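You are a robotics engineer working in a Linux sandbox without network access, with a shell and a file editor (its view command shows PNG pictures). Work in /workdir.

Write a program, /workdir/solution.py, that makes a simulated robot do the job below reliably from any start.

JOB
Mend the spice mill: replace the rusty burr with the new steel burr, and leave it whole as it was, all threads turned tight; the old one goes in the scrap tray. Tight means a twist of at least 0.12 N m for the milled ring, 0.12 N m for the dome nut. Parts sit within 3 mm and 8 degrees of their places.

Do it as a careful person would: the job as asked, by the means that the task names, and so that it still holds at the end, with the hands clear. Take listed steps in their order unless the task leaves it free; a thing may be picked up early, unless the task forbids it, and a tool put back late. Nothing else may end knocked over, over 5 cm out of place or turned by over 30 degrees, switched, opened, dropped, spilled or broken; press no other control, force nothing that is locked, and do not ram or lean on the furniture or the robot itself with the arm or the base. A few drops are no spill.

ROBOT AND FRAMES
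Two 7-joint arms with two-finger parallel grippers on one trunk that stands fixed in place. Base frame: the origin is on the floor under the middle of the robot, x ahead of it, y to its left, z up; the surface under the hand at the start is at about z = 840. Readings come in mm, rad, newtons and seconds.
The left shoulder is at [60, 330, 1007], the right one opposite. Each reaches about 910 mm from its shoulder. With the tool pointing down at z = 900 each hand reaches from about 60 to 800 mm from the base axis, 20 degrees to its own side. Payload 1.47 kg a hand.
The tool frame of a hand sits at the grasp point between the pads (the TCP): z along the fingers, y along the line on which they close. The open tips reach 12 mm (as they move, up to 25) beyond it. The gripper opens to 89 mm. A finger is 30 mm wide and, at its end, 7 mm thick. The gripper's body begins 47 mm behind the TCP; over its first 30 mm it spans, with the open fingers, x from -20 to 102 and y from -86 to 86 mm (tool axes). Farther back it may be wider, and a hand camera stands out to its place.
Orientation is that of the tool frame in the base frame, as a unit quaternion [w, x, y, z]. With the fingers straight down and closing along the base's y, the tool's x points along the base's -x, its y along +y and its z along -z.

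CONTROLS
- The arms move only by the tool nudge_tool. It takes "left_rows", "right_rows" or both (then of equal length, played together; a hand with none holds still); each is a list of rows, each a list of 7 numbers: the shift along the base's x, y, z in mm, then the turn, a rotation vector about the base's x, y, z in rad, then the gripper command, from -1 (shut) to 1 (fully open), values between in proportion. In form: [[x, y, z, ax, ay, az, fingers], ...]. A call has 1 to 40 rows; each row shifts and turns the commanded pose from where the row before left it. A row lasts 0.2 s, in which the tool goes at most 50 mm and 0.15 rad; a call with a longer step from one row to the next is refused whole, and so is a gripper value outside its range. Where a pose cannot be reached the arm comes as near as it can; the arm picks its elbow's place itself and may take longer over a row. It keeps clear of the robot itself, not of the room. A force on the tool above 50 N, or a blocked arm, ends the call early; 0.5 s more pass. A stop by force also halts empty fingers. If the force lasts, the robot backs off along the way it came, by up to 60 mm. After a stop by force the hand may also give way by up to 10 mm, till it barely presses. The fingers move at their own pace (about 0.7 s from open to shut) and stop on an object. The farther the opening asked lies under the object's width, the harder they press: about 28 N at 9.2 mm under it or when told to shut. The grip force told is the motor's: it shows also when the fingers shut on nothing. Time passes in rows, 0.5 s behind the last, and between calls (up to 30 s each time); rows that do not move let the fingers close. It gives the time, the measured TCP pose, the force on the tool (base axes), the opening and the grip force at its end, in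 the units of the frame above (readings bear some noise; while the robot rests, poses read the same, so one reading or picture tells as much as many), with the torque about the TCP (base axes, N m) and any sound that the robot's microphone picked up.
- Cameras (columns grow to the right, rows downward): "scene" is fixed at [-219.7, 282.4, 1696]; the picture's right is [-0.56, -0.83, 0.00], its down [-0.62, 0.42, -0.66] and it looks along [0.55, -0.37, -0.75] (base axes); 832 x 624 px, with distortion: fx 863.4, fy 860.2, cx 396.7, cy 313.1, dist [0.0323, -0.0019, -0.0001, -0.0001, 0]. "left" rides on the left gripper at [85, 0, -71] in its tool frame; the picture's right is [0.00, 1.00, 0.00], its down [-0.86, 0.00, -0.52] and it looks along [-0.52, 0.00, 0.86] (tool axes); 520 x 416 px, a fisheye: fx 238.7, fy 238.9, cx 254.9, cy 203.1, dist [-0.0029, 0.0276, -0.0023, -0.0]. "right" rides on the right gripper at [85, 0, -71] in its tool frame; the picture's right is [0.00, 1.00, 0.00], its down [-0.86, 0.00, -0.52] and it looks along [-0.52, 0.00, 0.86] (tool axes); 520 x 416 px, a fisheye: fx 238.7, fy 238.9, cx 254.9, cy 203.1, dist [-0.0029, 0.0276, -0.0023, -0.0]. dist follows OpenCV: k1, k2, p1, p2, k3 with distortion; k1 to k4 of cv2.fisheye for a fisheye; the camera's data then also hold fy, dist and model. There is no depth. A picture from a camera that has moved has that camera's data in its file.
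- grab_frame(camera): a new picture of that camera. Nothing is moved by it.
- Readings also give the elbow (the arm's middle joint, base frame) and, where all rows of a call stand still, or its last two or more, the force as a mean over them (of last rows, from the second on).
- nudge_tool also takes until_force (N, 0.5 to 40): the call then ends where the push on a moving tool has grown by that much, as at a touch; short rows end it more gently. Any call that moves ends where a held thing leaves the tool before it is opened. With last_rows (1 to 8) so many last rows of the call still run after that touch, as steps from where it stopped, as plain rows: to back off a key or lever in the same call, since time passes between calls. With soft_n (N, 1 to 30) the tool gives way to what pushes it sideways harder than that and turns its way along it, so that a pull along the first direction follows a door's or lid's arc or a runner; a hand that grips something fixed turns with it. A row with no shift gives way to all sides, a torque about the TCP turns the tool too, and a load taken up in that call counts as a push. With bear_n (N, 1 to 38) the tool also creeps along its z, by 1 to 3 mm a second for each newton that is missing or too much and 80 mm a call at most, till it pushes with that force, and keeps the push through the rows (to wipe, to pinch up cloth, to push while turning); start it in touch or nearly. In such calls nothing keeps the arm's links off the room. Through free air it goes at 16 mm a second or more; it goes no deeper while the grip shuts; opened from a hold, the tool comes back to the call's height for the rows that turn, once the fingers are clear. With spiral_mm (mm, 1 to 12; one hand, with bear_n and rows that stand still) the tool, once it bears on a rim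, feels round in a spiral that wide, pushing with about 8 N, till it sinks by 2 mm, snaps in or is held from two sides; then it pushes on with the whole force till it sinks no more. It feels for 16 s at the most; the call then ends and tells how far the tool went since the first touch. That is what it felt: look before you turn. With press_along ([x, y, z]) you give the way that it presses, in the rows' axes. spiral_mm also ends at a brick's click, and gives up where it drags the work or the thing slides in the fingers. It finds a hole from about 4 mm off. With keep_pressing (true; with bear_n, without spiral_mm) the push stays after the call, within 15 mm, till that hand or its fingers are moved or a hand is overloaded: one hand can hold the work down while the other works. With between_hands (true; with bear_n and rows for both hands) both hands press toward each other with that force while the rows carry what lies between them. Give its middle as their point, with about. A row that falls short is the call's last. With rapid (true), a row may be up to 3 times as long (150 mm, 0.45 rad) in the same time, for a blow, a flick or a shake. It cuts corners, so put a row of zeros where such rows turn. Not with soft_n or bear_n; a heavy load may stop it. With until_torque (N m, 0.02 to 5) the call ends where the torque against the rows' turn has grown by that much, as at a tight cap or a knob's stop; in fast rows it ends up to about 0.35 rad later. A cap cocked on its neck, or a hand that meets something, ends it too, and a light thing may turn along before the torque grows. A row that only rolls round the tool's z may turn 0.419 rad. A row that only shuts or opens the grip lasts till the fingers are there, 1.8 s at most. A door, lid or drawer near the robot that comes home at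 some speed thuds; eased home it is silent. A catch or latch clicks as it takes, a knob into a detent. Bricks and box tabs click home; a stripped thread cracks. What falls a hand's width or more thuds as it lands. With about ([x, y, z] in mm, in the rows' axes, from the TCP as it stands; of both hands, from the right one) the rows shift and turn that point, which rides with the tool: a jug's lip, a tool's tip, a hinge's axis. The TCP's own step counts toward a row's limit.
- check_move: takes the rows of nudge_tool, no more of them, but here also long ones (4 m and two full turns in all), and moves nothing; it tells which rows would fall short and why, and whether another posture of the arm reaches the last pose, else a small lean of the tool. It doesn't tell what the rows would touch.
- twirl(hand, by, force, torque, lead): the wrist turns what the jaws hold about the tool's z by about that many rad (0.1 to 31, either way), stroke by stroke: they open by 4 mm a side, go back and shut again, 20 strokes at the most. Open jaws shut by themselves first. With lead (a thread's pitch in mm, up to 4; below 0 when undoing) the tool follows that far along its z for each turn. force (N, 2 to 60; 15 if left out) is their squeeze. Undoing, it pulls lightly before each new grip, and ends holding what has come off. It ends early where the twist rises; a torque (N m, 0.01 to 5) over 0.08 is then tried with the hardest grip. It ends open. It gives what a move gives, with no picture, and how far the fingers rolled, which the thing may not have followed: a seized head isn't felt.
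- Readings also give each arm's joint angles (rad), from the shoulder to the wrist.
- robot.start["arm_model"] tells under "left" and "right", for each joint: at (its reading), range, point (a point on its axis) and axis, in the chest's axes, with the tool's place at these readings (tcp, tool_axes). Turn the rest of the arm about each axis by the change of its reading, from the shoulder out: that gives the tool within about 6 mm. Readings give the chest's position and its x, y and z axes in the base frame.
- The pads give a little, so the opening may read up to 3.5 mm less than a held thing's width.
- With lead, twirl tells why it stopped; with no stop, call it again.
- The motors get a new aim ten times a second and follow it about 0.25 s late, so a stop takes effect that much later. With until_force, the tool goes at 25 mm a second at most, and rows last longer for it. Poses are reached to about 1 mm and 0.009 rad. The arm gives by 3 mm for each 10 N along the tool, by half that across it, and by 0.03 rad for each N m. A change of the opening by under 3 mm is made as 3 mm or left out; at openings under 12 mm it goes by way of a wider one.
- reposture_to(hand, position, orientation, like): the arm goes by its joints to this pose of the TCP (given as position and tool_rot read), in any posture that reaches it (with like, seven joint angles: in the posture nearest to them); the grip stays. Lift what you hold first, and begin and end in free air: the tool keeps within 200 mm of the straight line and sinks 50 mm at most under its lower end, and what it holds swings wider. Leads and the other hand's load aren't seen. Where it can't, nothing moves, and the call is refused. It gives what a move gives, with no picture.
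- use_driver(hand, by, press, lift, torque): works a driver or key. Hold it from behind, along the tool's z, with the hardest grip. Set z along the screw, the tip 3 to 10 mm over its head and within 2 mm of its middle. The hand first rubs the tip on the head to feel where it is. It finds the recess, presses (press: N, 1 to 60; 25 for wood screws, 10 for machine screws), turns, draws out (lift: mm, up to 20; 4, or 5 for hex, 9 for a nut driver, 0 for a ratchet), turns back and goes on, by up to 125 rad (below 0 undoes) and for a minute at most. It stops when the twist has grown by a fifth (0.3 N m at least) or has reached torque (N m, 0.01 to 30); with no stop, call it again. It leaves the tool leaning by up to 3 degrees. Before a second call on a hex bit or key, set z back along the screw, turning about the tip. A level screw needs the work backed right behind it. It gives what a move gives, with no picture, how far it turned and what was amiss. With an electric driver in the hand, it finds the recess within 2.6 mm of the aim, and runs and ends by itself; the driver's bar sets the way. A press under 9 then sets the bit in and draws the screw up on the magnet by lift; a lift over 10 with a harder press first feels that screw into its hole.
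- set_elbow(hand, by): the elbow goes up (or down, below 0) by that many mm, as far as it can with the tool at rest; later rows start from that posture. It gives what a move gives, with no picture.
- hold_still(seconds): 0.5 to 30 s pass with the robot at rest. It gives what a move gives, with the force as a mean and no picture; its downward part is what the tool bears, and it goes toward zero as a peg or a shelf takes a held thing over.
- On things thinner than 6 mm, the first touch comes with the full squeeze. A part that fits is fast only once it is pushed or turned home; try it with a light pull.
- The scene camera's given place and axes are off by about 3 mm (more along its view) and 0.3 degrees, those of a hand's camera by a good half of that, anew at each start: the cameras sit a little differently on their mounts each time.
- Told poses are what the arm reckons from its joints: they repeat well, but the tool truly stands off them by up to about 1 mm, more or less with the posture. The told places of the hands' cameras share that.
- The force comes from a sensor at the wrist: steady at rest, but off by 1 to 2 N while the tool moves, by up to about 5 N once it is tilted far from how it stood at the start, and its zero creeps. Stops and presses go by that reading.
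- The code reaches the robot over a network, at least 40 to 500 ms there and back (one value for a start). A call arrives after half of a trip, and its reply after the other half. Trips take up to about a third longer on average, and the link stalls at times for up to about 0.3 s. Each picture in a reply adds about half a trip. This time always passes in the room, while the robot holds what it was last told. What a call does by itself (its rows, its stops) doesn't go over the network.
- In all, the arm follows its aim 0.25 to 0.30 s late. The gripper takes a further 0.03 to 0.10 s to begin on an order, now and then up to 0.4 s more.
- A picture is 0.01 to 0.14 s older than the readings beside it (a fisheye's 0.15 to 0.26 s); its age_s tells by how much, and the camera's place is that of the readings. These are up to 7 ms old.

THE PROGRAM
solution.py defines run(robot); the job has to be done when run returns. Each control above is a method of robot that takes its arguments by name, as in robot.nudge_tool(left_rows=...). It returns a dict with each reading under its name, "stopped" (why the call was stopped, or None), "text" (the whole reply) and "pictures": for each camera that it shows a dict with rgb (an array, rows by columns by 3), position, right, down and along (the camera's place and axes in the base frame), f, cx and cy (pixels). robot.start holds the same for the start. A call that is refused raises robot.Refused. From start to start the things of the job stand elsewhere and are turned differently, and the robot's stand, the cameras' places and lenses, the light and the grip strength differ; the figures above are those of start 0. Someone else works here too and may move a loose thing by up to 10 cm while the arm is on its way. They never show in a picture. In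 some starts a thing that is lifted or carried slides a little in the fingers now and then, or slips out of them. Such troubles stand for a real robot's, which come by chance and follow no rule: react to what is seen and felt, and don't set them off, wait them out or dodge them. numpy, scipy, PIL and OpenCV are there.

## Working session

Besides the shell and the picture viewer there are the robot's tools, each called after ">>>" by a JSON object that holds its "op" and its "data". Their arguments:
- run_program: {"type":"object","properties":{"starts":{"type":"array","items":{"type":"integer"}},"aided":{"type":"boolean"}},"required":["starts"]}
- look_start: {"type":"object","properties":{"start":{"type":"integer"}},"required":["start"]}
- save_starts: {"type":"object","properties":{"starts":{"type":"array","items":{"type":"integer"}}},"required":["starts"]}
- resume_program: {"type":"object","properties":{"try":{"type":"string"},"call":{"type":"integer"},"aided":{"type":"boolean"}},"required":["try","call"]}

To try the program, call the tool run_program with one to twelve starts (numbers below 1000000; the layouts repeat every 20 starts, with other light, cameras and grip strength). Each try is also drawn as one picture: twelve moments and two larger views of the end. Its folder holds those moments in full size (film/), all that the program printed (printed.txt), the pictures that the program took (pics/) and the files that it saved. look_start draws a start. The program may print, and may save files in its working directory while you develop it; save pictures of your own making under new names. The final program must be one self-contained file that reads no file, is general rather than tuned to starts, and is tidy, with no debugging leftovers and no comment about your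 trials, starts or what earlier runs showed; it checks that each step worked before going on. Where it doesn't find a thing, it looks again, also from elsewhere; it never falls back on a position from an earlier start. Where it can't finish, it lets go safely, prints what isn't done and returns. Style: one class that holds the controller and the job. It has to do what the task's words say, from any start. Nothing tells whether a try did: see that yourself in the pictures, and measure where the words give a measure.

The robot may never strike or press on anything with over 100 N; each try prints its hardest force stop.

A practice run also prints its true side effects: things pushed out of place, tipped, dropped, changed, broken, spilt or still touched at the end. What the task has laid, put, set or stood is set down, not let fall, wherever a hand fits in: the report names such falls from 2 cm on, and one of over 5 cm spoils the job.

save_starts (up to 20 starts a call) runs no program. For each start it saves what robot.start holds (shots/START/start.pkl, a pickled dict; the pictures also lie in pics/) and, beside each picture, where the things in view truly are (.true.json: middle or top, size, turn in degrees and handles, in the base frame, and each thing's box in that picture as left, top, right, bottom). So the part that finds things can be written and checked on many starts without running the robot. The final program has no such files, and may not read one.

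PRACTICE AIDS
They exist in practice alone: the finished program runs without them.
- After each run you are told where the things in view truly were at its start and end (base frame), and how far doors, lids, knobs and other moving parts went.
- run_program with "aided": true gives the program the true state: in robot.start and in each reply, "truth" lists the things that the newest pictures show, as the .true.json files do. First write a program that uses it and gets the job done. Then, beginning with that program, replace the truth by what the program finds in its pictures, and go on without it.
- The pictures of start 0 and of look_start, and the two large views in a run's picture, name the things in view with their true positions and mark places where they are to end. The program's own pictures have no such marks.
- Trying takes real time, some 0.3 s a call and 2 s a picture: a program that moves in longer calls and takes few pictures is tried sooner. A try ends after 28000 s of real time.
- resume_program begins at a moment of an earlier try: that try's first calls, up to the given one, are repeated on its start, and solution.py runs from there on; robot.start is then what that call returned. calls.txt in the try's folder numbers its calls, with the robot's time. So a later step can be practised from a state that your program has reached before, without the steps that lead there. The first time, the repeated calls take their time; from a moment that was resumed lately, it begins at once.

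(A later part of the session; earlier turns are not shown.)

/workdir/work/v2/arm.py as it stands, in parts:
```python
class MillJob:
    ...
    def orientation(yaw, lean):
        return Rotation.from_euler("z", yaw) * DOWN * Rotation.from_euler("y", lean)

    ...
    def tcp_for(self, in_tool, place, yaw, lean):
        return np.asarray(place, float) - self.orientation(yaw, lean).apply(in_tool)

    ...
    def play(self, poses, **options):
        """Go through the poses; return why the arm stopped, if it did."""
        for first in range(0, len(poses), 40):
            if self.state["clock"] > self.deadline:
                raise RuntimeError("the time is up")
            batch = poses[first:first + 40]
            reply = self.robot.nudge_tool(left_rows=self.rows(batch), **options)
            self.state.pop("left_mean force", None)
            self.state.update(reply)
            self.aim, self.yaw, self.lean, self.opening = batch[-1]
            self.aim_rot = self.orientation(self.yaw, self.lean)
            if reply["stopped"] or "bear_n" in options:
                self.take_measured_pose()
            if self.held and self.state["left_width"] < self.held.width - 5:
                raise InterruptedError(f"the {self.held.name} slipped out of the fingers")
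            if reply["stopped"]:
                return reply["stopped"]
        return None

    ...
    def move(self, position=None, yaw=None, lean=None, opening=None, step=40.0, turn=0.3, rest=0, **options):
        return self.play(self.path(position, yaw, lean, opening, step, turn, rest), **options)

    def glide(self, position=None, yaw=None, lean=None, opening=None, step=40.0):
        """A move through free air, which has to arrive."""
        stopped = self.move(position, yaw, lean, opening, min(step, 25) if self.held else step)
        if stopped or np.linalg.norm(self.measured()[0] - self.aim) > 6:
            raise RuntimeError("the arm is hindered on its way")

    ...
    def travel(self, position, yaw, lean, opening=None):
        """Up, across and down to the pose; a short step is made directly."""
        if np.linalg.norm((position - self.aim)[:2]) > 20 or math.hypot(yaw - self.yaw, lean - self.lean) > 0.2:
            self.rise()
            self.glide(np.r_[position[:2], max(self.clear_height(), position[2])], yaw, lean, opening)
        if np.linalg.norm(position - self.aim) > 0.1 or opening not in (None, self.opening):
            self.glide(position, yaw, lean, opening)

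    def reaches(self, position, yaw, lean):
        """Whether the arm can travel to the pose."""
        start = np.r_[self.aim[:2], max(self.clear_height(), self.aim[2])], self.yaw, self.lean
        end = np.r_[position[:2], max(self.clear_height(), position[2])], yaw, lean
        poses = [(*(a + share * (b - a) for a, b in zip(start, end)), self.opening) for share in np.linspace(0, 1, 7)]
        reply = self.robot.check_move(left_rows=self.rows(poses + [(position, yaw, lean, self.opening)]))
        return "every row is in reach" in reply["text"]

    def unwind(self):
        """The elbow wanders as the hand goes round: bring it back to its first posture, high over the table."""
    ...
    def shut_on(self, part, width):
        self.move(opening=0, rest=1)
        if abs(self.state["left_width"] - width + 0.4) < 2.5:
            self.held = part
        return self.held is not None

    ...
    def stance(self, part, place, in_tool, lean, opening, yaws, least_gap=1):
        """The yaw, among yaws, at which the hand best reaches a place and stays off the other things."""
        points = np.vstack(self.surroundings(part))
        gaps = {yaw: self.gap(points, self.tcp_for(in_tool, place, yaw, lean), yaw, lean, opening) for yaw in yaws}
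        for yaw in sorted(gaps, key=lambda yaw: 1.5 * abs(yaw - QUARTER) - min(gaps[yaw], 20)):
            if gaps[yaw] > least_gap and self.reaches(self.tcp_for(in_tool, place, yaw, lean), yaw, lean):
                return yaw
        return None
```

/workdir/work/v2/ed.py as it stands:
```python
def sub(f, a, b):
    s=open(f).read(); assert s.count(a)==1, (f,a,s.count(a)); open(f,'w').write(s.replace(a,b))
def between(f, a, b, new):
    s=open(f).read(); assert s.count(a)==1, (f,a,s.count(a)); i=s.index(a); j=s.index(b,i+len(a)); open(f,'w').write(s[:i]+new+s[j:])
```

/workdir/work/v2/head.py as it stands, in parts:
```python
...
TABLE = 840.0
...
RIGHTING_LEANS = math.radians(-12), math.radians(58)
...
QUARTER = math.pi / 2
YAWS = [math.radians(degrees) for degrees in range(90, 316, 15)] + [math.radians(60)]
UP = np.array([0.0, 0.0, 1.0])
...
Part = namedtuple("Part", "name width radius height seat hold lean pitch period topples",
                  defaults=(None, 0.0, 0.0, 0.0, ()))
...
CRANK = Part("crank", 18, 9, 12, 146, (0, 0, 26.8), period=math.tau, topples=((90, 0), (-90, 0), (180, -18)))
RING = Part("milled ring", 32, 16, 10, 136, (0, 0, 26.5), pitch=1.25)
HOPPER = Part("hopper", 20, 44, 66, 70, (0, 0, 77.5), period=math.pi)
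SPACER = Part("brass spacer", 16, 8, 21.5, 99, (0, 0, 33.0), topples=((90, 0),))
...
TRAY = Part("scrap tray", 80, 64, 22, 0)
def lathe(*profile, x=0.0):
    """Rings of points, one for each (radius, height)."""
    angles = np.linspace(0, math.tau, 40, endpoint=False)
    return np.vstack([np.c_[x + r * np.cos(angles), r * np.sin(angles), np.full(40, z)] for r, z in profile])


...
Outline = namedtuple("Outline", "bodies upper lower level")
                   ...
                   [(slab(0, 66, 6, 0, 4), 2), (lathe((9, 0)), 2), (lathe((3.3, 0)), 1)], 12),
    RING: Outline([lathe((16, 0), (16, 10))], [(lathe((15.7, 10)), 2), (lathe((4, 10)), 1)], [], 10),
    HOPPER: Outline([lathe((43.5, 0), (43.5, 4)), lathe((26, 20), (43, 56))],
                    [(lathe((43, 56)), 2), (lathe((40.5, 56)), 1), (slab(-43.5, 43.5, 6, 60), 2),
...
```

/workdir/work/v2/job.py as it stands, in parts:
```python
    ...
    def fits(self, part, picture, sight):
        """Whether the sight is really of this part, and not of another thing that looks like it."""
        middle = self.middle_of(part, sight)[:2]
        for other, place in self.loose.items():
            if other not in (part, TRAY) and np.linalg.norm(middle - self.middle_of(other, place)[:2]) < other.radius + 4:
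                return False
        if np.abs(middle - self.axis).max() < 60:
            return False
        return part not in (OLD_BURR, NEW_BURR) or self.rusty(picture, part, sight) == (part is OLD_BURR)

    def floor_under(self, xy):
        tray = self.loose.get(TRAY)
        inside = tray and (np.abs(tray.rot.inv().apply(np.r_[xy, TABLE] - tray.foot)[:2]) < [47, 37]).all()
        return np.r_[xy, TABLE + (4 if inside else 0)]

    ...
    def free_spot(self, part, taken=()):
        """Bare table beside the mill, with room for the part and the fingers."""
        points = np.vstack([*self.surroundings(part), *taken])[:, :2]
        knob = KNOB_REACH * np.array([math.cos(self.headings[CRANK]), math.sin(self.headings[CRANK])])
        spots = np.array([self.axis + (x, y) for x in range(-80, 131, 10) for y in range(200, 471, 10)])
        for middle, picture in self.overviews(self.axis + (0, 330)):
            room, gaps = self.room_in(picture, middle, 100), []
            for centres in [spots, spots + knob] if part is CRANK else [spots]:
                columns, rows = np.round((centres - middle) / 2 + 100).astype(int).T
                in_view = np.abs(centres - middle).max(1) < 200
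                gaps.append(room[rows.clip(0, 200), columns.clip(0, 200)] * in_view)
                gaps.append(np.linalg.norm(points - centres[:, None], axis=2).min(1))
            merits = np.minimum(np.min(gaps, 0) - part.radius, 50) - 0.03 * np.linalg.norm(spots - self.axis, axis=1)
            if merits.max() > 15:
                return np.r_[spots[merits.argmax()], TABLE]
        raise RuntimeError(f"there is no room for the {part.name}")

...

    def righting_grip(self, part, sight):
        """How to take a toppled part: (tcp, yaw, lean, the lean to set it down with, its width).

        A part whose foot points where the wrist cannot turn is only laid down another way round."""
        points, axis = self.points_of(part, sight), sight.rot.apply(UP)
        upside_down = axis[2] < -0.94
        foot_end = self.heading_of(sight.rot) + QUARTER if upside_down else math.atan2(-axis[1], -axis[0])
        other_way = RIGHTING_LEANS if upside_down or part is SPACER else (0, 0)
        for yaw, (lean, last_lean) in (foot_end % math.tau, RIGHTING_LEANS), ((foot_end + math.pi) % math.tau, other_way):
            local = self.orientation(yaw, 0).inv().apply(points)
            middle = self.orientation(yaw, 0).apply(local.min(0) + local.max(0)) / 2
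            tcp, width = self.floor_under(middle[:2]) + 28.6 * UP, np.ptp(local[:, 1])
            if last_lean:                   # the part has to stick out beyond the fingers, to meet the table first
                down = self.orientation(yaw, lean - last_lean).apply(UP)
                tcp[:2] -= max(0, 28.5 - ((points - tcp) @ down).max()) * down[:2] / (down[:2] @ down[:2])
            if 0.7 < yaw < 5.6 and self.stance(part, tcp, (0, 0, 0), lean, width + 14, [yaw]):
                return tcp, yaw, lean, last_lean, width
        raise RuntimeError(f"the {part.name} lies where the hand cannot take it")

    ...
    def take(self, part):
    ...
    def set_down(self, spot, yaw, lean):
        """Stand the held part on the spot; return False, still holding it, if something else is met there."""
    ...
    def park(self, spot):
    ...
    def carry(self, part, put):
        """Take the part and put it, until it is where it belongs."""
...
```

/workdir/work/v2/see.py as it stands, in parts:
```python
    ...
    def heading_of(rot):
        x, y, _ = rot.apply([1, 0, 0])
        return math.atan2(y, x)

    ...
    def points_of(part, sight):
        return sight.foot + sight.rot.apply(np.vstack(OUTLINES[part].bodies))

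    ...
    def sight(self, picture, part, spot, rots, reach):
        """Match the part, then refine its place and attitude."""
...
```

```bash
cd /workdir/work/v2; sed -n 331,800p job.py; cat tail.py; cat dev.py
```

```text
        tcp, yaw, lean, last_lean, width = self.righting_grip(part, sight)
        self.fallen.add(part)
        self.travel(tcp + 40 * UP, yaw, lean, width + 14)
        if self.move(tcp, step=5, until_force=6) or not self.shut_on(part, width):
            self.move(opening=width + 14, rest=1)
            return
        position, rot = self.measured()
        points = rot.inv().apply(self.points_of(part, sight) - position) * [1, 0, 1]
        self.foot, self.twist = points[self.orientation(0, last_lean).apply(points)[:, 2].argmin()], 0
        del self.loose[part]
        self.glide(self.aim + 20 * UP, step=8)
        yaw = self.stance(part, spot, self.foot, last_lean, width + 14, YAWS if last_lean else [QUARTER])
        if yaw is None or not self.set_down(spot, yaw, last_lean):
            raise RuntimeError(f"there is no room to stand the {part.name} up")

    def take(self, part):
        shunned = []
        for _ in range(8):
            self.unwind()
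            sight = self.locate(part)
            if sight.rot.apply(UP)[2] < 0.9:
                self.stand_up(part, sight)
            elif self.grip(part, sight, shunned):
                break
            elif part in self.on_mill and len(shunned) > 1:
                del self.on_mill[part]
                self.loose[part] = Sight(0.0, np.r_[self.axis + (0, 100), TABLE], sight.rot)
                self.fallen.add(part)
        else:
            raise RuntimeError(f"the fingers get no hold of the {part.name}")
        if part not in self.on_mill:
            del self.loose[part]
            self.glide(self.aim + 20 * UP, step=8)
            return
        self.feel_axis()
        if part.pitch:
            self.unscrew(part)
        elif not self.lift_off():
            raise InterruptedError(f"the {part.name} sticks on the spindle")

    def set_down(self, spot, yaw, lean):
        """Stand the held part on the spot; return False, still holding it, if something else is met there."""
        part = self.held
        self.travel(self.tcp_for(self.foot, spot + 32 * UP, yaw, lean), yaw, lean)
        touched = self.move(self.aim - 18 * UP, step=5, until_force=4) or self.move(self.aim - 20 * UP, step=2, until_force=3)
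        foot = self.point(self.foot)
        if not touched or foot[2] > spot[2] + 12:
            self.rise()
            return False
        self.loose[part] = Sight(1.0, np.r_[foot[:2], spot[2]], Rotation.from_euler("z", yaw + self.twist))
        self.release()
        self.glide(self.aim + 40 * UP, step=20)
        return True

    def thread_onto_spindle(self):
        """Lower the held part over the spindle, and feel round for it if the part comes to rest too high."""
        part = self.held
        goal = TABLE + part.seat + part.pitch * THREAD_TURNS
        self.centre(self.foot, self.axis)
        for attempt in range(5):
            self.move(self.aim + (goal - 5 - self.point(self.foot)[2]) * UP, step=2.5, until_force=3.5)
            short = self.point(self.foot)[2] - goal
            if short < (9 if attempt else 1.5 if part is NUT else 4):
                return True
            if part is HOPPER and attempt % 2 and short < PIN_HEIGHT + 9:
                swings = 0.06 * np.sin(np.linspace(0, math.tau, 17))
                self.play([(self.aim, self.yaw + swing, 0, 0) for swing in swings], bear_n=4)
            else:
                self.move(rest=3, bear_n=6, spiral_mm=2.5, press_along=[0, 0, -1])
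        return False

    def fit(self):
        """Put the held part in its place on the mill; return whether it sits there."""
        part, yaw = self.held, QUARTER
        if part.period:
            yaw = (self.headings[part] - self.twist - 0.6) % math.tau + 0.6
        self.travel(self.tcp_for(self.foot, np.r_[self.axis, SPINDLE_TOP + 12], yaw, part.lean), yaw, part.lean)
        self.move(yaw=yaw + WRIST_SWING - self.wrist() if part.pitch else yaw, rest=3)
        idle = self.weight()
        home = self.thread_onto_spindle()
        self.on_mill[part] = part.pitch * THREAD_TURNS
        if home and part.pitch:
            home = self.start_thread(part, idle)
        if not home and self.lift_off():
            self.park(self.free_spot(part))
            self.watch_mill()
            return False
        if part.pitch:
            self.screw_on(part)
        self.release()
        self.glide(np.r_[self.aim[:2], self.clear_height()], step=15)
        self.watch_mill()
        return self.on_mill[part] <= 1.5 * part.pitch

    def park(self, spot):
        taken, yaw = [], self.yaw if self.held.period else float(np.clip(self.yaw, QUARTER, 3 * QUARTER))
        for _ in range(3):
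            if self.set_down(spot, yaw, self.lean):
                return True
            taken.append(spot)
            spot = self.free_spot(self.held, taken)
        raise RuntimeError(f"the {self.held.name} cannot be set down")

    def scrap(self):
        """Stand the held part in the tray; return whether it is seen there."""
        part = self.held
        if not any(self.set_down(self.floor_under(self.find_tray().foot[:2]), QUARTER, part.lean) for _ in range(3)):
            raise RuntimeError(f"the {part.name} cannot be set down in the tray")
        self.find_tray()
        return self.floor_under(self.find(part).foot[:2])[2] > TABLE

    def after_slip(self):
        """Note where the part has gone: back down the spindle, or to the table under the hand."""
        part, foot = self.held, self.point(self.foot)
        self.held = None
        self.move(opening=part.width + 14, rest=6)
        if np.linalg.norm(foot[:2] - self.axis) < 8:
            self.on_mill.setdefault(part, part.pitch * THREAD_TURNS)
        else:
            self.on_mill.pop(part, None)
            self.loose[part] = Sight(0.0, np.r_[foot[:2], TABLE], Rotation.from_euler("z", self.yaw + self.twist))
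            self.fallen.add(part)
        self.glide(np.r_[self.aim[:2], max(self.aim[2], self.clear_height())], step=15)

    def carry(self, part, put):
        """Take the part and put it, until it is where it belongs."""
        for _ in range(4):
            try:
                self.take(part)
                if put():
                    return
            except InterruptedError as trouble:
                print(f"{trouble}; taking it again")
                self.after_slip()
        raise RuntimeError(f"the {part.name} does not get to its place")

    # ------------------------------------------------------------ the job
    def take_off(self, part):
        spot = self.free_spot(part)
        self.carry(part, lambda: self.park(spot))

    def steps(self):
        yield "find the mill, the tray and the steel burr", self.survey
        yield "take off the dome nut", lambda: self.take_off(NUT)
        yield "set the camera by the spindle", lambda: self.calibrate(self.mill_from_above(self.axis)[1])
        for part in (CRANK, RING, HOPPER, SPACER):
            yield f"take off the {part.name}", lambda part=part: self.take_off(part)
        yield "put the rusty burr in the scrap tray", lambda: self.carry(OLD_BURR, self.scrap)
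        for part in (NEW_BURR, SPACER, HOPPER, RING, CRANK, NUT):
            yield f"fit the {part.name}", lambda part=part: self.carry(part, self.fit)

    def withdraw(self):
        """Set down whatever is still held, and take the hand up and away."""
        self.deadline = self.state["clock"] + 120
        try:
            if self.held and self.held not in self.on_mill:
                self.park(self.free_spot(self.held))
        except (RuntimeError, InterruptedError, self.robot.Refused) as trouble:
            print(trouble)
            self.held = None
            self.move(np.r_[self.aim[:2], TABLE], step=5, until_force=4)
        self.release()
        self.move(np.r_[self.aim[:2], LOOKOUT], step=20)

    def run(self):
        steps = list(self.steps())
        try:
            while steps:
                steps[0][1]()
                steps.pop(0)
            print("The mill is whole again with the steel burr; the rusty burr is in the scrap tray.")
        except (RuntimeError, InterruptedError, self.robot.Refused) as trouble:
            print(f"Stopped, as {trouble}. Not done: {'; '.join(name for name, _ in steps)}.")
        self.withdraw()


def run(robot):
    MillJob(robot).run()


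import json, traceback, re, sys
SHORT = {'dome nut': 'dome nut', 'crank': 'mill crank', 'milled ring': 'milled ring', 'hopper': 'mill hopper', 'brass spacer': 'brass spacer', 'rusty burr': 'rusty burr', 'steel burr': 'new steel burr', 'mill': 'spice mill base', 'scrap tray': 'scrap tray'}
class Spy:
    def __init__(s, robot):
        s.r = robot; s.start = robot.start; s.Refused = robot.Refused; s.T = {}; s.n = 0; s.f = open('log.txt', 'w'); s.pics = []; s.clock = 0
        s.truth(robot.start); s.gf = [0]
    def truth(s, rep):
        for t in rep.get('truth', []) or []:
            if 'centre' in t and t['name'] != 'walnut': s.T[t['name']] = t
    def tstr(s, part):
        t = s.T.get(SHORT.get(part.name))
        return '' if t is None else 'TRUE %s y%d t%d z%s' % ([int(v) for v in t['centre'][:2]], t['yaw'], t['tilt'], int(t['foot_top_z'][0]))
    def log(s, *a):
        print(*a, file=s.f); s.f.flush()
    def __getattr__(s, name):
        def f(**kw):
            if s.n > 2000: raise SystemError('call limit')
            rep = getattr(s.r, name)(**kw); s.n += 1; s.truth(rep); s.clock = rep.get('clock', s.clock)
            fr = sys._getframe(1); names = []
            while fr and len(names) < 3:
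                if fr.f_code.co_name not in ('play', 'move', 'glide', '<lambda>', 'picture', '<genexpr>', 'wrap'): names.append(fr.f_code.co_name)
                fr = fr.f_back
            if name == 'grab_frame':
                s.pics.append(dict(n=s.n, cam=kw['camera'], tag='<'.join(names), T={k: [v['centre'], v['yaw'], v['tilt'], v['foot_top_z']] for k, v in s.T.items() if 'yaw' in v and 'tilt' in v}))
                json.dump(s.pics, open('pics_truth.json', 'w'))
                s.log(s.n, s.clock, 'PIC', len(s.pics) - 1, '<'.join(names))
            elif name == 'check_move':
                if 'every row is in reach' not in rep['text']: s.log(s.n, 'CHECK', '<'.join(names), rep['text'][:200].replace('\n', ' | '))
            elif 'left_position' in rep:
                extra = [l for l in rep['text'].split('\n') if not re.match(r'(left|right)[_ ](position|tool_rot|force|mean|torque|width|grasp|joint|elbow)|clock|chest', l)]
                ex = ' | '.join(extra).replace('the force on the tool changed by as much as was asked', 'FORCE').replace("; the commanded pose now lies on the row's line, as far along as the tool got", '').replace('; the commanded pose is now the measured one', '').replace(' (left hand)', '')
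                q = rep['left_joint angles']; s.gf.append(rep['left_grasp_force'])
                s.log(s.n, s.clock, '<'.join(names[:2]), 'p', *rep['left_position'], 'F', *np.round(rep.get('left_mean force', rep['left_force']), 1), 'tz', rep['left_torque'][2], 'w', rep['left_width'], 'q', round(q[0], 2), round(q[6], 2), ex[:260])
                if 'spiral_mm' in kw: print('spiral', s.n, end='; ')
            return rep
        return f

def show(v):
    if isinstance(v, Sight): return 'S(%.2f %s h%.1f t%.0f)' % (v.score, v.foot.round(1), math.degrees(MillJob.heading_of(v.rot)), math.degrees(math.acos(np.clip(v.rot.apply(UP)[2], -1, 1))))
    if isinstance(v, Part): return v.name
    if isinstance(v, dict): return 'pic'
    if isinstance(v, (list, tuple)): return '[' + ' '.join(show(x) for x in v[:4]) + ']'
    if isinstance(v, np.ndarray): return str(v.round(1)) if v.size < 5 else 'arr'
    if isinstance(v, float): return '%.2f' % v
    return str(v) if isinstance(v, (bool, int, type(None), np.bool_)) else '.'
def traced(name):
    fn = getattr(MillJob, name)
    def wrap(s, *a, **k):
        try: r = fn(s, *a, **k)
        except Exception as e:
            s.robot.log('   ##', name, 'RAISED', repr(e))
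            if name == 'carry' or name == 'survey': s.robot.log(traceback.format_exc())
            raise
        part = next((x for x in a if isinstance(x, Part)), s.held)
        s.robot.log('   ##', name, *[show(x) for x in a[:3]], '->', show(r), 'axis', s.axis.round(1), s.robot.tstr(part) if part else s.robot.tstr(PLATE), 'shift %s' % s.camera_shift.round(1) if name == 'calibrate' else '')
        return r
    setattr(MillJob, name, wrap)
for _n in 'sight scan mill_from_above calibrate inspect find_tray locate free_spot stance grip tighten start_thread thread_onto_spindle set_down carry survey after_slip stand_up lift_off news_in'.split():
    if hasattr(MillJob, _n) and _n != 'sight': traced(_n)

def run(robot):
    spy = Spy(robot); job = MillJob(spy)
    try:
        job.run(); print('END', spy.clock, spy.n, 'gf', max(spy.gf))
    except Exception as e:
        print('CRASH', spy.n, spy.clock, repr(e)); spy.log(traceback.format_exc())
```

```bash
cd /workdir; cat work/v2/e2.py work/v2/e2p.py work/v2/summ.py work/v2/ed.py; ls runs; for r in 021 022 023 024 025; do echo == $r; cat runs/${r}_*/printed.txt | cut -c1-220 | head -40; done
```

```text
def run(robot):
    spy = Spy(robot); job = MillJob(spy)
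    job.axis = job.axis_seen = np.array([370., -79.9]); job.camera_shift = np.array([0.5, 1.2, 0]); job.on_mill = {}
    job.headings = {HOPPER: QUARTER, CRANK: -QUARTER}
    for p, x, y, h in ((NUT, 359, 199, 0), (CRANK, 250, 250, -90), (RING, 441, 210, 0), (HOPPER, 370, 310, 90), (SPACER, 260, 329, 0), (OLD_BURR, 421, 90, 0), (NEW_BURR, 303, 122, 0), (TRAY, 420, 90, 90)):
        job.loose[p] = Sight(1, np.array([x, y, TABLE]), Rotation.from_euler('z', h, degrees=True))
    job.posture = [1.185, -0.398, -0.457, 1.682, -0.176, 1.813, -2.426]; job.lookouts = job.lookouts_around(job.axis); job.unwind()
    for _ in zip(range(3), job.overviews(job.axis)): pass
    rng = np.random.default_rng(SEED)
    def slip(part, land):
        job.rise()
        a = rng.uniform(0, math.tau); d = np.array([math.cos(a), math.sin(a)])
        job.travel(np.r_[land - 80 * d, job.clear_height()], job.yaw, job.lean)
        poses = job.path(np.r_[land + 30 * d, job.aim[2]], step=25)
        poses = [(p, y, l, 0 if i < 1 else part.width + 5) for i, (p, y, l, o) in enumerate(poses)]
        job.held = None; job.play(poses); job.held = part
        job.after_slip()
        print('\n', part.name, spy.n, spy.tstr(part), end=' ')
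    for part in SEQ:
        try:
            land = job.free_spot(part)[:2]; job.take(part); slip(part, land)
            t = spy.clock
            job.carry(part, lambda: job.park(np.r_[land, TABLE]))
            print('->', spy.tstr(part), int(spy.clock - t), end='')
        except Exception as e:
            print('FAIL', repr(e), spy.tstr(part), end=''); spy.log(traceback.format_exc()); job.held = None; job.take_measured_pose(); job.move(opening=80, rest=2); job.rise()
SEED=2; SEQ=[NUT,SPACER,NEW_BURR,CRANK,NUT,SPACER,CRANK,RING,HOPPER]
import sys,glob,re,numpy as np
for d in sorted(glob.glob('/workdir/runs/%s_start*'%sys.argv[1]),key=lambda d:int(d.split('start')[1])):
    L=open(d+'/log.txt').read().split('\n'); out=[]
    def feet(pat): return [tuple(round(float(v)) for v in re.search(r'-> S\([\d.]+ \[ *([-\d.]+) +([-\d.]+)',l).groups()) for l in L if pat in l and '-> S(' in l]
    for nm,pat in (('burr','## inspect steel burr'),('tray','## find_tray')):
        f=feet(pat)
        if f and np.ptp(f,axis=0).max()>6: out.append(f'{nm} moved {f}')
    n=sum('-> None' in l and '## inspect' in l for l in L)
    if n: out.append(f'inspect misses {n}')
    n=sum('-> False' in l and '## ' in l for l in L)
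    if n: out.append('False: '+','.join(l.split()[1] for l in L if '-> False' in l and '## ' in l))
    tw=[];cur=[];idle=0
    for l in L:
        m=re.search(r' tz ([-\d.]+)',l)
        if 'regrip<' in l and m and 'shut_on' not in l: idle=float(m.group(1))
        if ' tighten<' in l: cur.append(float(m.group(1))-idle)
        if '## tighten' in l: tw.append('%.2f/%d'%(max(cur),len(cur))); cur=[]
    F=[(max(abs(float(v)) for v in m.groups()),l.split()[0],l.split()[2]) for l in L for m in [re.search(r' F ([-\d.]+) ([-\d.]+) ([-\d.]+)',l)] if m]
    print(d.split('/')[-1],'tight',tw,'Fmax',max(F),'; '.join(out))
def sub(f, a, b):
    s=open(f).read(); assert s.count(a)==1, (f,a,s.count(a)); open(f,'w').write(s.replace(a,b))
def between(f, a, b, new):
    s=open(f).read(); assert s.count(a)==1, (f,a,s.count(a)); i=s.index(a); j=s.index(b,i+len(a)); open(f,'w').write(s[:i]+new+s[j:])
002_start13
003_start13
004_start13
005_start13
006_start13
007_start13
008_start13
009_start13
010_start13
011_start13
012_start0
012_start1
012_start10
012_start11
012_start2
012_start3
012_start4
012_start5
012_start6
012_start7
012_start8
012_start9
015_start1
015_start13
015_start16
015_start8
017_start0
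017_start10
017_start16
017_start17
017_start18
017_start2
017_start21
017_start3
017_start4
017_start6
017_start8
017_start9
018_start17
018_start2
019_start12
019_start14
019_start15
019_start16
019_start17
019_start18
019_start19
019_start21
020_start12
020_start16
020_start17
020_start18
020_start22
020_start23
020_start24
020_start25
021_start18
022_start18
023_start25
024_start25
025_start25
== 021
{'name': 'dome nut', 'centre': [470.0, 20.0, 1007.0], 'size': [22.0, 22.0, 19.0], 'yaw': 174.0, 'tilt': 0, 'foot_top_z': [998.0, 1017.0]}
A 0 hand -66.5 nut 170.0 tz 0.09 mean 0.008 w 21.2 21.5
A 1 hand -71.0 nut 167.0 tz 0.12 mean 0.025 w 21.2 21.5
A 2 hand -75.5 nut 165.0 tz 0.13 mean 0.035 w 21.2 21.7
A 3 hand -80.1 nut 163.0 tz 0.13 mean 0.023 w 21.5 21.9
A 4 hand -84.6 nut 163.0 tz 0.09 mean 0.035 w 21.5 22.2
A 5 hand -89.2 nut 163.0 tz 0.10 mean 0.045 w 21.5 22.0
A 6 hand -93.8 nut 162.0 tz 0.10 mean 0.025 w 21.2 21.5
A 7 hand -98.6 nut 162.0 tz 0.15 mean 0.048 w 21.2 22.0
A 8 hand -103.3 nut 161.0 tz 0.15 mean 0.055 w 21.5 22.5
A 9 hand -107.6 nut 161.0 tz 0.11 mean 0.033 w 21.5 21.7
idle (np.float64(-0.011666666666666667), np.float64(0.003726779962499649)) 161.0
shut (np.float64(0.01), np.float64(0.015275252316519466)) [469.7, 21.1, 1018.9]
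B 0 hand -66.3 nut 161.0 tz 0.09 mean 0.018 w 21.5 21.5
B 1 hand -71.1 nut 161.0 tz 0.06 mean -0.020 w 21.2 22.0
B 2 hand -75.5 nut 161.0 tz 0.09 mean 0.023 w 21.2 21.7
B 3 hand -80.3 nut 160.0 tz 0.15 mean 0.033 w 21.2 22.0
B 4 hand -84.8 nut 160.0 tz 0.13 mean 0.028 w 21.5 21.6
B 5 hand -89.4 nut 160.0 tz 0.11 mean 0.013 w 21.5 21.9
B 6 hand -93.8 nut 160.0 tz 0.12 mean 0.035 w 21.2 21.9
B 7 hand -98.5 nut 160.0 tz 0.13 mean 0.060 w 21.2 22.4
B 8 hand -103.1 nut 159.0 tz 0.14 mean 0.028 w 21.2 22.7
B 9 hand -107.7 nut 159.0 tz 0.10 mean 0.050 w 21.5 21.6
idle (np.float64(-0.015), np.float64(0.005)) 159.0
clock: 880.3
left_position: [469.7, 20.9, 1018.2]
left_tool_rot: [-0.002, -0.279, 0.96, 0.005]
left_force: [-0.4, -0.8, -0.6]
left_mean force: [-0.24, -0.97, -0.74]
left_torque: [0.12, -0.08, -0.01]
left_width: 32.5
left_grasp_force: 0.0
left_joint angles: [0.394, 0.133, 0.271, 1.737, -0.038, 1.288, -1.902]
left_elbow: [137.1, 283.0, 1291.0]
right_position: [330.2, -580.4, 1229.3]
right_tool_rot: [0.0, 0.0, 1.0, 0.0]
right_force: [-0.3, 0.0, -0.1]
right_mean force: [-0.22, 0.0, -0.15]
right_torque: [0.02, -0.03, 0.0]
right_width: 88.7
== 022
[174.0, -90.0, 166.0, -90.0]
-1 0.1 0.1 STOP -0.11 0.0 -0.08 [164.0, -90.0, 166.0, -90.0]
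-1 0.1 0.13 STOP -0.03 -0.01 -0.15 [163.0, -90.0, 166.0, -90.0]
-1 0.1 0.16 STOP -0.11 0.05 -0.05 [162.0, -90.0, 166.0, -90.0]
-1 0.1 0.19 STOP -0.12 -0.01 -0.08 [161.0, -90.0, 166.0, -90.0]
-1 0.1 0.22 STOP -0.16 -0.01 -0.09 [161.0, -90.0, 165.0, -90.0]
-1 0.3 0.16 STOP -0.10 -0.01 -0.1 [161.0, -90.0, 165.0, -90.0]
-1 0.3 0.19 STOP -0.14 -0.02 -0.01 [177.0, -90.0, 165.0, -90.0]
-1 0.3 0.22 no -0.90 -0.01 0.09 [160.0, -91.0, 165.0, -90.0]
-1 0.3 0.26 no -0.90 -0.02 0.08 [160.0, -91.0, 165.0, -90.0]
1 0.05 0.08 STOP -0.00 -0.01 0.08 [160.0, -91.0, 165.0, -90.0]
1 0.05 0.11 STOP 0.00 -0.01 0.1 [160.0, -91.0, 165.0, -90.0]
1 0.05 0.14 STOP 0.02 -0.02 0.09 [160.0, -91.0, 165.0, -90.0]
1 0.05 0.17 STOP 0.21 -0.01 0.11 [160.0, -91.0, 165.0, -90.0]
1 0.05 0.2 STOP 0.27 -0.02 0.08 [161.0, -90.0, 165.0, -90.0]
1 0.3 0.2 no 0.90 -0.02 0.01 [-152.0, -90.0, 166.0, -90.0]
1 0.3 0.25 no 0.90 -0.01 -0.02 [-100.0, -90.0, 166.0, -90.0]
== 023
FAIL Refused('1.0022522522522523 is not a number from -1 to 1') TRUE [359, 199] y2 t0 z840
 brass spacer 23 TRUE [372, 299] y82 t90 z839 FAIL RuntimeError('the brass spacer lies where the hand cannot take it') TRUE [372, 299] y82 t90 z839
 steel burr 74 TRUE [252, 103] y122 t107 z827 -> TRUE [300, 119] y-67 t0 z840 119
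 crank 194 TRUE [221, 240] y90 t162 z819 -> TRUE [251, 286] y90 t162 z819 48FAIL RuntimeError('there is no room for the hopper') TRUE [460, 271] y-89 t0 z1025
 dome nut 302 TRUE [239, 204] y-113 t156 z835 -> TRUE [341, 197] y-114 t156 z835 34
 brass spacer 420 TRUE [369, 203] y43 t90 z837 FAIL RuntimeError('the brass spacer is not to be seen') TRUE [369, 203] y43 t90 z837
 steel burr 676 TRUE [326, 84] y-56 t107 z827 FAIL RuntimeError('the arm is hindered on its way') TRUE [259, 149] y-173 t107 z827Traceback (most recent call last):
  File "solution.py", line 948, in run
    job.carry(part, lambda: job.park(job.free_spot(part)))
    ~~~~~~~~~^^^^^^^^^^^^^^^^^^^^^^^^^^^^^^^^^^^^^^^^^^^^^
  File "solution.py", line 908, in wrap
    try: r = fn(s, *a, **k)
             ~~^^^^^^^^^^^^
  File "solution.py", line 812, in carry
    self.take(part)
    ~~~~~~~~~^^^^^^
  File "solution.py", line 705, in take
    self.stand_up(part, sight)
    ~~~~~~~~~~~~~^^^^^^^^^^^^^
  File "solution.py", line 908, in wrap
    try: r = fn(s, *a, **k)
             ~~^^^^^^^^^^^^
  File "solution.py", line 688, in stand_up
    self.travel(tcp + (2 * part.radius + 6) * UP, yaw, lean, opening)
    ~~~~~~~~~~~^^^^^^^^^^^^^^^^^^^^^^^^^^^^^^^^^^^^^^^^^^^^^^^^^^^^^^
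  File "solution.py", line 193, in travel
    self.glide(position, yaw, lean, opening)
    ~~~~~~~~~~^^^^^^^^^^^^^^^^^^^^^^^^^^^^^^
  File "solution.py", line 176, in glide
    raise RuntimeError("the arm is hindered on its way")
RuntimeError: the arm is hindered on its way

During handling of the above exception, another exception occurred:

Traceback (most recent call last):
  File "solution.py", line 951, in run
== 024
s 399 [ 2.09  0.88 -1.82  2.16  0.87  1.37 -1.65] [-4.9, 116.0, 1203.1] [420.0, 90.5, 938.0]
near 403 [ 2.65  1.29 -2.22  2.65  0.87  1.6  -1.68] [-159.9, 164.1, 1120.0] [260.6, 150.4, 933.5]
near2 408 [ 2.5   1.25 -2.64  2.88  0.48  1.48 -2.09] [-135.1, 150.9, 1144.1] [249.7, 330.0, 933.6]
up 412 [ 2.28  0.73 -2.48  1.98  0.43  1.76 -1.82] [-23.1, 184.1, 1252.9] [371.0, 249.9, 1140.1]
elb 413 [ 2.74  0.57 -2.71  2.    0.23  1.66 -1.58] [-40.2, 263.9, 1279.9] [370.5, 250.3, 1139.5]
chest axes: [[1.0, 0.0, 0.0], [0.0, 1.0, -0.0001], [0.0, 0.0001, 1.0]]
near2 416 [ 2.5   1.25 -2.63  2.88  0.48  1.48 -2.09] [-134.9, 151.1, 1143.0] [249.9, 329.8, 934.4]
up 419 [ 2.27  0.74 -2.47  1.97  0.44  1.77 -1.83] [-21.9, 181.1, 1251.0] [370.2, 249.0, 1141.1]
rep 422 [ 1.15 -0.65 -0.56  2.   -0.34  1.71 -0.93] [28.0, 470.8, 1267.0] [369.4, 249.8, 1140.7]
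at 425 [ 1.05 -0.82 -0.67  2.66 -0.5   1.23 -0.84] [-4.0, 508.0, 1237.1] [330.6, 250.5, 939.5]
at 429 [ 0.9  -1.12 -0.72  2.74 -0.63  1.44 -0.94] [-67.1, 544.0, 1169.9] [300.6, 330.0, 939.8]
at 435 [ 1.12 -0.74 -0.35  2.71 -0.25  1.16 -0.62] [5.2, 484.1, 1256.0] [260.8, 151.0, 939.9]
mill 439 [ 1.19  0.13 -0.3   1.57  0.04  1.44 -0.68] [107.0, 254.1, 1290.9] [370.7, -79.2, 1077.7]
elb 440 [ 1.19  0.13 -0.3   1.57  0.04  1.44 -0.68] [107.0, 254.1, 1290.9] [370.6, -79.2, 1077.6]
== 025

 dome nut 33 TRUE [539, 123] y132 t156 z835 FAIL RuntimeError('there is no room to stand the dome nut up') TRUE [540, 122] y132 t156 z853
 brass spacer 89 TRUE [371, 163] y-138 t90 z840 FAIL RuntimeError('the brass spacer lies where the hand cannot take it') TRUE [371, 163] y-138 t90 z840
 steel burr 135 TRUE [278, 255] y-67 t107 z827 FAIL RuntimeError('the steel burr lies where the hand cannot take it') TRUE [278, 255] y-67 t107 z827FAIL RuntimeError('the crank is out of reach') TRUE [250, 218] y-89 t0 z
 milled ring 296 TRUE [378, 256] y58 t90 z834 FAIL RuntimeError('the milled ring is not to be seen') TRUE [378, 256] y58 t90 z834
 hopper 466 TRUE [494, 233] y-102 t0 z840 -> TRUE [500, 239] y-102 t0 z840 25
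```

```bash
cd /workdir/runs; for d in 012* 015* 017* 018* 019* 020*; do [ -f $d/log.txt ] && grep -H -B4 -m2 'after_slip\|slipped' $d/log.txt | grep -v '##' | cut -c1-190 | tail -4; done 2>/dev/null | head -60; grep -il 'slip' */printed.txt
```

```text
017_start16/log.txt-73 145.5 travel<set_down p 370.3 -79.1 1060.2 F 0.1 -0.3 -0.5 tz 0.0 w 21.2 q 0.61 2.18 
017_start16/log.txt-74 150.5 travel<set_down p 290.8 120.8 1060.6 F 0.1 -0.2 -0.1 tz 0.01 w 0.0 q 0.83 -0.8 heard: thud | stopped in row 21: the held thing left the tool
017_start16/log.txt:75 152.8 after_slip<carry p 291.0 120.7 1060.7 F -0.1 -0.4 -0.0 tz 0.0 w 0.0 q 0.83 -0.79 
017_start16/log.txt:76 153.8 after_slip<carry p 290.8 120.8 1100.0 F 0.2 -0.2 -0.3 tz 0.0 w 0.0 q 0.82 -0.8 
017_start17/log.txt-169 312.3 travel<set_down p 370.1 -79.9 1095.4 F 1.0 0.5 -3.0 tz -0.01 w 19.8 q 0.91 -0.65 
017_start17/log.txt-170 314.8 travel<set_down p 397.6 242.7 1095.5 F 0.5 0.5 0.2 tz 0.0 w 0.0 q 0.75 -1.15 heard: thud | stopped in row 9: the held thing left the tool
017_start17/log.txt:171 316.8 after_slip<carry p 397.5 242.4 1095.6 F 0.5 0.3 0.1 tz 0.0 w 0.0 q 0.75 -1.15 
017_start17/log.txt:172 317.7 after_slip<carry p 397.3 243.1 1135.9 F 0.7 0.5 0.0 tz 0.0 w 0.0 q 0.75 -1.16 
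019_start12/log.txt-317 527.5 on_thread<start_thread p 370.0 -80.1 1010.5 F -2.8 1.0 -1.4 tz 0.0 w 31.2 q 1.7 -1.84 
019_start12/log.txt-318 528.6 fit<carry p 370.2 -79.9 1010.7 F -1.3 0.1 -1.1 tz -0.01 w 31.2 q 1.69 -1.84 stopped in row 3: FORCE
019_start12/log.txt-320 529.8 rise<travel p 371.3 -80.0 1056.4 F -0.7 0.6 -0.2 tz 0.0 w 0.0 q 1.68 -1.83 stopped in row 2: the held thing left the tool
019_start12/log.txt:321 531.9 after_slip<carry p 371.4 -79.8 1056.1 F -0.5 0.4 -0.2 tz 0.01 w 46.0 q 1.67 -1.84 
019_start14/log.txt-168 334.4 take<carry p 371.0 -179.6 1090.8 F 0.0 -0.5 -2.3 tz 0.01 w 20.0 q 1.38 -0.7 
019_start14/log.txt-169 335.4 rise<travel p 370.7 -179.5 1098.8 F 0.0 -0.4 -2.3 tz 0.01 w 20.0 q 1.36 -0.69 
019_start14/log.txt-170 338.4 travel<set_down p 369.3 260.7 1100.0 F -0.1 -0.3 0.7 tz 0.01 w 0.0 q 1.3 -0.83 heard: thud | stopped in row 11: the held thing left the tool
019_start14/log.txt:171 340.5 after_slip<carry p 369.3 260.3 1099.9 F -0.1 -0.5 0.6 tz 0.01 w 34.0 q 1.3 -0.83 
019_start15/log.txt-313 616.9 on_thread<start_thread p 370.9 -129.5 1010.0 F 2.3 0.6 -1.8 tz -0.01 w 31.5 q 1.38 -1.99 
019_start15/log.txt-314 618.4 fit<carry p 370.6 -129.2 1010.5 F 1.9 1.5 -2.1 tz -0.01 w 31.2 q 1.37 -1.98 stopped in row 3: FORCE
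019_start15/log.txt-316 620.1 rise<travel p 369.9 -130.6 1056.4 F -0.2 0.0 -0.3 tz 0.01 w 0.0 q 1.35 -1.99 stopped in row 2: the held thing left the tool
019_start15/log.txt:317 622.4 after_slip<carry p 370.1 -130.7 1056.3 F -0.2 0.1 -0.2 tz 0.01 w 45.6 q 1.35 -1.99 
019_start17/log.txt-317 549.5 on_thread<start_thread p 370.3 -79.9 1010.2 F 1.2 -0.3 -1.4 tz -0.03 w 31.4 q 2.12 -1.94 
019_start17/log.txt-318 550.7 fit<carry p 370.1 -79.7 1010.7 F 0.3 1.4 -0.9 tz -0.02 w 31.4 q 2.12 -1.94 stopped in row 3: FORCE
019_start17/log.txt-320 552.1 rise<travel p 371.2 -79.5 1055.5 F 1.3 0.4 0.4 tz -0.01 w 0.0 q 2.09 -1.91 stopped in row 2: the held thing left the tool
019_start17/log.txt:321 554.2 after_slip<carry p 370.9 -79.4 1055.5 F 1.0 0.3 0.4 tz -0.02 w 45.4 q 2.09 -1.91 
019_start18/log.txt-407 697.2 on_thread<start_thread p 469.1 20.0 1031.0 F -0.9 -4.0 -2.0 tz 0.01 w 21.2 q 1.58 -1.77 
019_start18/log.txt-408 698.4 fit<carry p 469.1 20.0 1031.5 F 1.1 -3.8 -1.3 tz 0.0 w 21.2 q 1.58 -1.77 stopped in row 3: FORCE
019_start18/log.txt-410 699.5 rise<travel p 470.4 21.4 1067.6 F -0.8 -0.6 -0.5 tz -0.02 w 0.0 q 1.55 -1.76 stopped in row 2: the held thing left the tool
019_start18/log.txt:411 701.5 after_slip<carry p 470.6 21.7 1067.4 F -0.6 -0.5 -0.3 tz -0.01 w 36.0 q 1.55 -1.76 
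019_start19/log.txt-412 797.1 on_thread<start_thread p 370.1 -179.8 1030.6 F 2.6 0.5 -0.2 tz 0.02 w 21.1 q 1.57 -1.96 
019_start19/log.txt-413 798.5 fit<carry p 369.6 -180.1 1033.9 F 2.1 0.0 4.8 tz 0.01 w 21.1 q 1.56 -1.95 stopped in row 3: FORCE
019_start19/log.txt-415 800.1 rise<travel p 369.7 -180.7 1065.2 F -0.2 -0.1 0.0 tz 0.02 w 0.0 q 1.52 -1.94 stopped in row 2: the held thing left the tool
019_start19/log.txt:416 802.3 after_slip<carry p 369.5 -180.7 1065.2 F 0.1 -0.5 0.1 tz 0.02 w 36.0 q 1.52 -1.94 
019_start21/log.txt-340 600.3 take<carry p 310.2 249.7 938.0 F 0.4 0.5 -2.8 tz 0.01 w 19.9 q 1.18 -0.68 
019_start21/log.txt-341 601.8 rise<travel p 310.7 250.1 1042.1 F 0.2 0.7 0.4 tz 0.01 w 0.0 q 1.21 -0.71 stopped in row 4: the held thing left the tool
019_start21/log.txt:342 604.4 after_slip<carry p 310.7 250.0 1042.3 F 0.5 0.7 0.4 tz 0.01 w 33.9 q 1.21 -0.71 
019_start21/log.txt:343 605.4 after_slip<carry p 310.4 250.4 1055.0 F 0.4 0.3 0.5 tz 0.01 w 33.9 q 1.22 -0.72 
020_start12/log.txt-236 402.0 take<carry p 259.4 -51.6 908.7 F -0.7 0.0 -1.1 tz 0.0 w 17.6 q 1.5 1.61 
020_start12/log.txt-237 403.4 rise<travel p 258.5 -51.6 998.7 F -0.3 0.2 -0.3 tz 0.0 w 0.0 q 1.51 1.42 stopped in row 4: the held thing left the tool
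020_start12/log.txt:238 405.8 after_slip<carry p 258.2 -51.7 998.4 F -0.6 0.2 -0.1 tz -0.01 w 32.0 q 1.51 1.42 
020_start12/log.txt:239 407.2 after_slip<carry p 258.2 -51.6 1055.7 F -0.4 0.4 0.0 tz -0.02 w 32.0 q 1.51 1.33 
020_start22/log.txt-152 289.8 lift_off<unscrew p 369.5 -79.3 1043.9 F -0.4 -0.4 -1.0 tz -0.01 w 31.2 q 0.83 2.18 
020_start22/log.txt-153 290.7 rise<travel p 369.7 -79.5 1056.9 F -0.6 -0.1 -1.0 tz -0.01 w 31.2 q 0.83 2.18 
020_start22/log.txt-154 292.3 travel<set_down p 430.6 91.1 1057.3 F -0.6 -0.4 -0.6 tz 0.0 w 0.0 q 0.63 1.82 heard: thud | stopped in row 5: the held thing left the tool
020_start22/log.txt:155 294.4 after_slip<carry p 431.0 91.1 1057.2 F -0.3 -0.2 -0.5 tz 0.0 w 46.4 q 0.63 1.83 
020_start24/log.txt-398 716.4 shut_on<grip p 270.4 139.9 866.7 F -0.8 0.2 0.1 tz 0.0 w 21.2 q 2.67 -1.66 
020_start24/log.txt-399 717.9 take<carry p 270.0 139.9 886.7 F -0.9 -0.2 -0.2 tz -0.01 w 0.0 q 2.67 -1.66 stopped in row 3: the held thing left the tool
020_start24/log.txt:400 720.4 after_slip<carry p 270.1 139.9 886.8 F -0.9 -0.2 -0.1 tz -0.02 w 36.1 q 2.67 -1.66 
020_start24/log.txt:401 723.7 after_slip<carry p 270.2 139.9 1067.3 F -0.9 -0.2 0.0 tz -0.01 w 36.1 q 2.58 -1.6 
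017_start16/printed.txt
017_start17/printed.txt
019_start12/printed.txt
019_start14/printed.txt
019_start15/printed.txt
019_start17/printed.txt
019_start18/printed.txt
019_start19/printed.txt
019_start21/printed.txt
020_start12/printed.txt
020_start22/printed.txt
020_start24/printed.txt
```

```bash
cd /workdir/work/v2; cp -r ../v2 ../v2_025; cat > /tmp/e.py <<'EOF'
from ed import *
sub('head.py', 'RING = Part("milled ring", 32, 16, 10, 136, (0, 0, 26.5), pitch=1.25)', 'RING = Part("milled ring", 32, 16, 10, 136, (0, 0, 26.5), pitch=1.25, topples=((90, 0),))')
sub('head.py', '''    RING: Outline([lathe((16, 0), (16, 10))], [(lathe((15.7, 10)), 2), (lathe((4, 10)), 1)], [], 10),''',
'''    RING: Outline([lathe((16, 0), (16, 10))], [(lathe((15.7, 10)), 2), (lathe((4, 10)), 1)],
                  [(lathe((15.7, 0)), 2), (lathe((4, 0)), 1)], 10),''')
between('arm.py', '        for yaw in sorted(gaps,', '        return None', '''        open_yaws = sorted((yaw for yaw in yaws if gaps[yaw] > least_gap),
                           key=lambda yaw: 1.5 * abs(yaw - QUARTER) - min(gaps[yaw], 20))
        while open_yaws:
            yaw = open_yaws[0]
            if self.reaches(self.tcp_for(in_tool, place, yaw, lean), yaw, lean):
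                return yaw
            open_yaws = [other for other in open_yaws if abs(other - yaw) > 0.6]
''')
between('job.py', '''        for other, place in self.loose.items():
            if other not in (part, TRAY)''', '        if np.abs(middle - self.axis)', '''        for other, place in self.loose.items():
            apart = np.linalg.norm(self.points_of(other, place)[:, :2] - middle, axis=1).min()
            if other not in (part, TRAY) and apart < (20 if other is HOPPER else 6):
                return False
''')
EOF
echo; grep -n "taken\|free_spot" job.py
```

```text
154:    def free_spot(self, part, taken=()):
156:        points = np.vstack([*self.surroundings(part), *taken])[:, :2]
278:        """Keyed parts are taken across their bar, round ones from any side."""
329:        spot = self.free_spot(part)
415:            self.park(self.free_spot(part))
426:        taken, yaw = [], self.yaw if self.held.period else float(np.clip(self.yaw, QUARTER, 3 * QUARTER))
430:            taken.append(spot)
431:            spot = self.free_spot(self.held, taken)
469:        spot = self.free_spot(part)
487:                self.park(self.free_spot(self.held))
```

```bash
cd /workdir/work/v2; cat > /tmp/e.py <<'EOF'
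from ed import *
sub('head.py', 'RING = Part("milled ring", 32, 16, 10, 136, (0, 0, 26.5), pitch=1.25)', 'RING = Part("milled ring", 32, 16, 10, 136, (0, 0, 26.5), pitch=1.25, topples=((90, 0),))')
sub('head.py', '''    RING: Outline([lathe((16, 0), (16, 10))], [(lathe((15.7, 10)), 2), (lathe((4, 10)), 1)], [], 10),''',
'''    RING: Outline([lathe((16, 0), (16, 10))], [(lathe((15.7, 10)), 2), (lathe((4, 10)), 1)],
                  [(lathe((15.7, 0)), 2), (lathe((4, 0)), 1)], 10),''')
between('arm.py', '        for yaw in sorted(gaps,', '        return None', '''        yaws = [yaw for yaw in yaws if gaps[yaw] > least_gap]
        while yaws:
            best = min(yaws, key=lambda yaw: 1.5 * abs(yaw - QUARTER) - min(gaps[yaw], 20))
            if self.reaches(self.tcp_for(in_tool, place, best, lean), best, lean):
                return best
            yaws = [yaw for yaw in yaws if abs(yaw - best) > 0.4]
''')
between('job.py', '''        for other, place in self.loose.items():
            if other not in (part, TRAY)''', '        if np.abs(middle - self.axis)', '''        for other, place in self.loose.items():
            footprint = cv2.convexHull(self.points_of(other, place)[:, :2].astype(np.float32))
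            if other not in (part, TRAY) and cv2.pointPolygonTest(footprint, tuple(middle), True) > -4:
                return False
''')
sub('job.py', '''    def free_spot(self, part, taken=()):
        """Bare table beside the mill, with room for the part and the fingers."""''', '''    def free_spots(self, part, taken=()):
        """Places of bare table beside the mill, with room for the part and the fingers, best first."""''')
sub('job.py', '''            if merits.max() > 15:
                return np.r_[spots[merits.argmax()], TABLE]
''', '''            chosen = []
            while merits.max() > 15:
                chosen.append(np.r_[spots[merits.argmax()], TABLE])
                merits[np.linalg.norm(spots - chosen[-1][:2], axis=1) < 45] = 0
            if chosen:
                return chosen
''')
s=open('job.py').read()
s=s.replace('self.free_spot(part))','self.free_spots(part)[0])').replace('self.free_spot(self.held, taken)','self.free_spots(self.held, taken)[0]').replace('self.free_spot(self.held))','self.free_spots(self.held)[0])')
s=s.replace('''        spot = self.free_spot(part)
        self.carry(''','''        spot = self.free_spots(part)[0]
        self.carry(''')
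open('job.py','w').write(s)
between('job.py', '    def righting_grip(self', '    def take(self, part)', '''    def righting_grips(self, part, sight):
        """Ways to take a toppled part, best first: (tcp, yaw, lean, width, the lean and yaws to set it down with).

        Where the hand has no room to lean, the part is only laid down elsewhere, another way round."""
        points, axis = self.points_of(part, sight), sight.rot.apply(UP)
        upside_down = axis[2] < -0.94
        foot_end = self.heading_of(sight.rot) + QUARTER if upside_down else math.atan2(-axis[1], -axis[0])
        ways = [(turn, *RIGHTING_LEANS) for turn in [0] + [math.pi] * (upside_down or part in (SPACER, RING))]
        for turn, lean, last_lean in ways + [(quarters * QUARTER, 0, 0) for quarters in (0, 2, 1, 3)]:
            yaw = (foot_end + turn) % math.tau
            local = self.orientation(yaw, 0).inv().apply(points)
            middle = self.orientation(yaw, 0).apply(local.min(0) + local.max(0)) / 2
            tcp, width = self.floor_under(middle[:2]) + 28.6 * UP, np.ptp(local[:, 1])
            if last_lean:                   # the part has to stick out beyond the fingers, to meet the table first
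                down = self.orientation(yaw, lean - last_lean).apply(UP)
                tcp[:2] -= max(0, 28.5 - ((points - tcp) @ down).max()) * down[:2] / (down[:2] @ down[:2])
            if 0.7 < yaw < 5.6 and self.stance(part, tcp, (0, 0, 0), lean, width + 12, [yaw]):
                yield tcp, yaw, lean, width, last_lean, [y for y in YAWS if last_lean or math.cos(y - turn) < 0.01]

    def stand_up(self, part, sight):
        """Take a toppled part from above, lean the hand over so that the part comes about upright, and set it down."""
        spots = self.free_spots(part)
        self.unwind()
        self.fallen.add(part)
        for tcp, yaw, lean, width, last_lean, last_yaws in self.righting_grips(part, sight):
            points = self.orientation(yaw, lean).inv().apply(self.points_of(part, sight) - tcp) * [1, 0, 1]
            foot = points[self.orientation(0, last_lean).apply(points)[:, 2].argmin()]
            for spot in spots:
                last_yaw = self.stance(part, spot, foot, last_lean, width + 12, last_yaws, least_gap=8)
                if not last_yaw:
                    continue
                self.travel(tcp + 40 * UP, yaw, lean, width + 12)
                if self.move(tcp, step=5, until_force=6) or not self.shut_on(part, width):
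                    self.move(opening=width + 12, rest=1)
                    return
                self.foot, self.twist = foot, 0
                self.pick_up()
                if not self.set_down(spot, last_yaw, last_lean):
                    self.park(self.free_spots(part, [spot])[0])
                return
        raise RuntimeError(f"the {part.name} lies where the hand cannot take it")

    def pick_up(self):
        del self.loose[self.held]
        self.glide(self.aim + 20 * UP, step=8)

''')
sub('job.py', '''        if part not in self.on_mill:
            del self.loose[part]
            self.glide(self.aim + 20 * UP, step=8)
            return
''', '''        if part not in self.on_mill:
            self.pick_up()
            return
''')
sub('dev.py', 'locate free_spot stance', 'locate free_spots stance')
s=open('e2.py').read().replace('job.free_spot(part)[:2]','job.free_spots(part)[0][:2]'); open('e2.py','w').write(s)
EOF
python /tmp/e.py; sed -i 's/^from ed/import sys; sys.path.insert(0,"."); from ed/' /tmp/e.py; grep -c free_spots job.py || python /tmp/e.py; sh build.sh dev.py
```

```text
0
997 /workdir/solution.pyTraceback (most recent call last):
  File "/tmp/e.py", line 1, in <module>
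    from ed import *
ModuleNotFoundError: No module named 'ed'
```

```bash
cd /workdir/work/v2; grep -c free_spots job.py; python -m pyflakes ../../solution.py
```

```text
7
python3.13: No module named pyflakes
```

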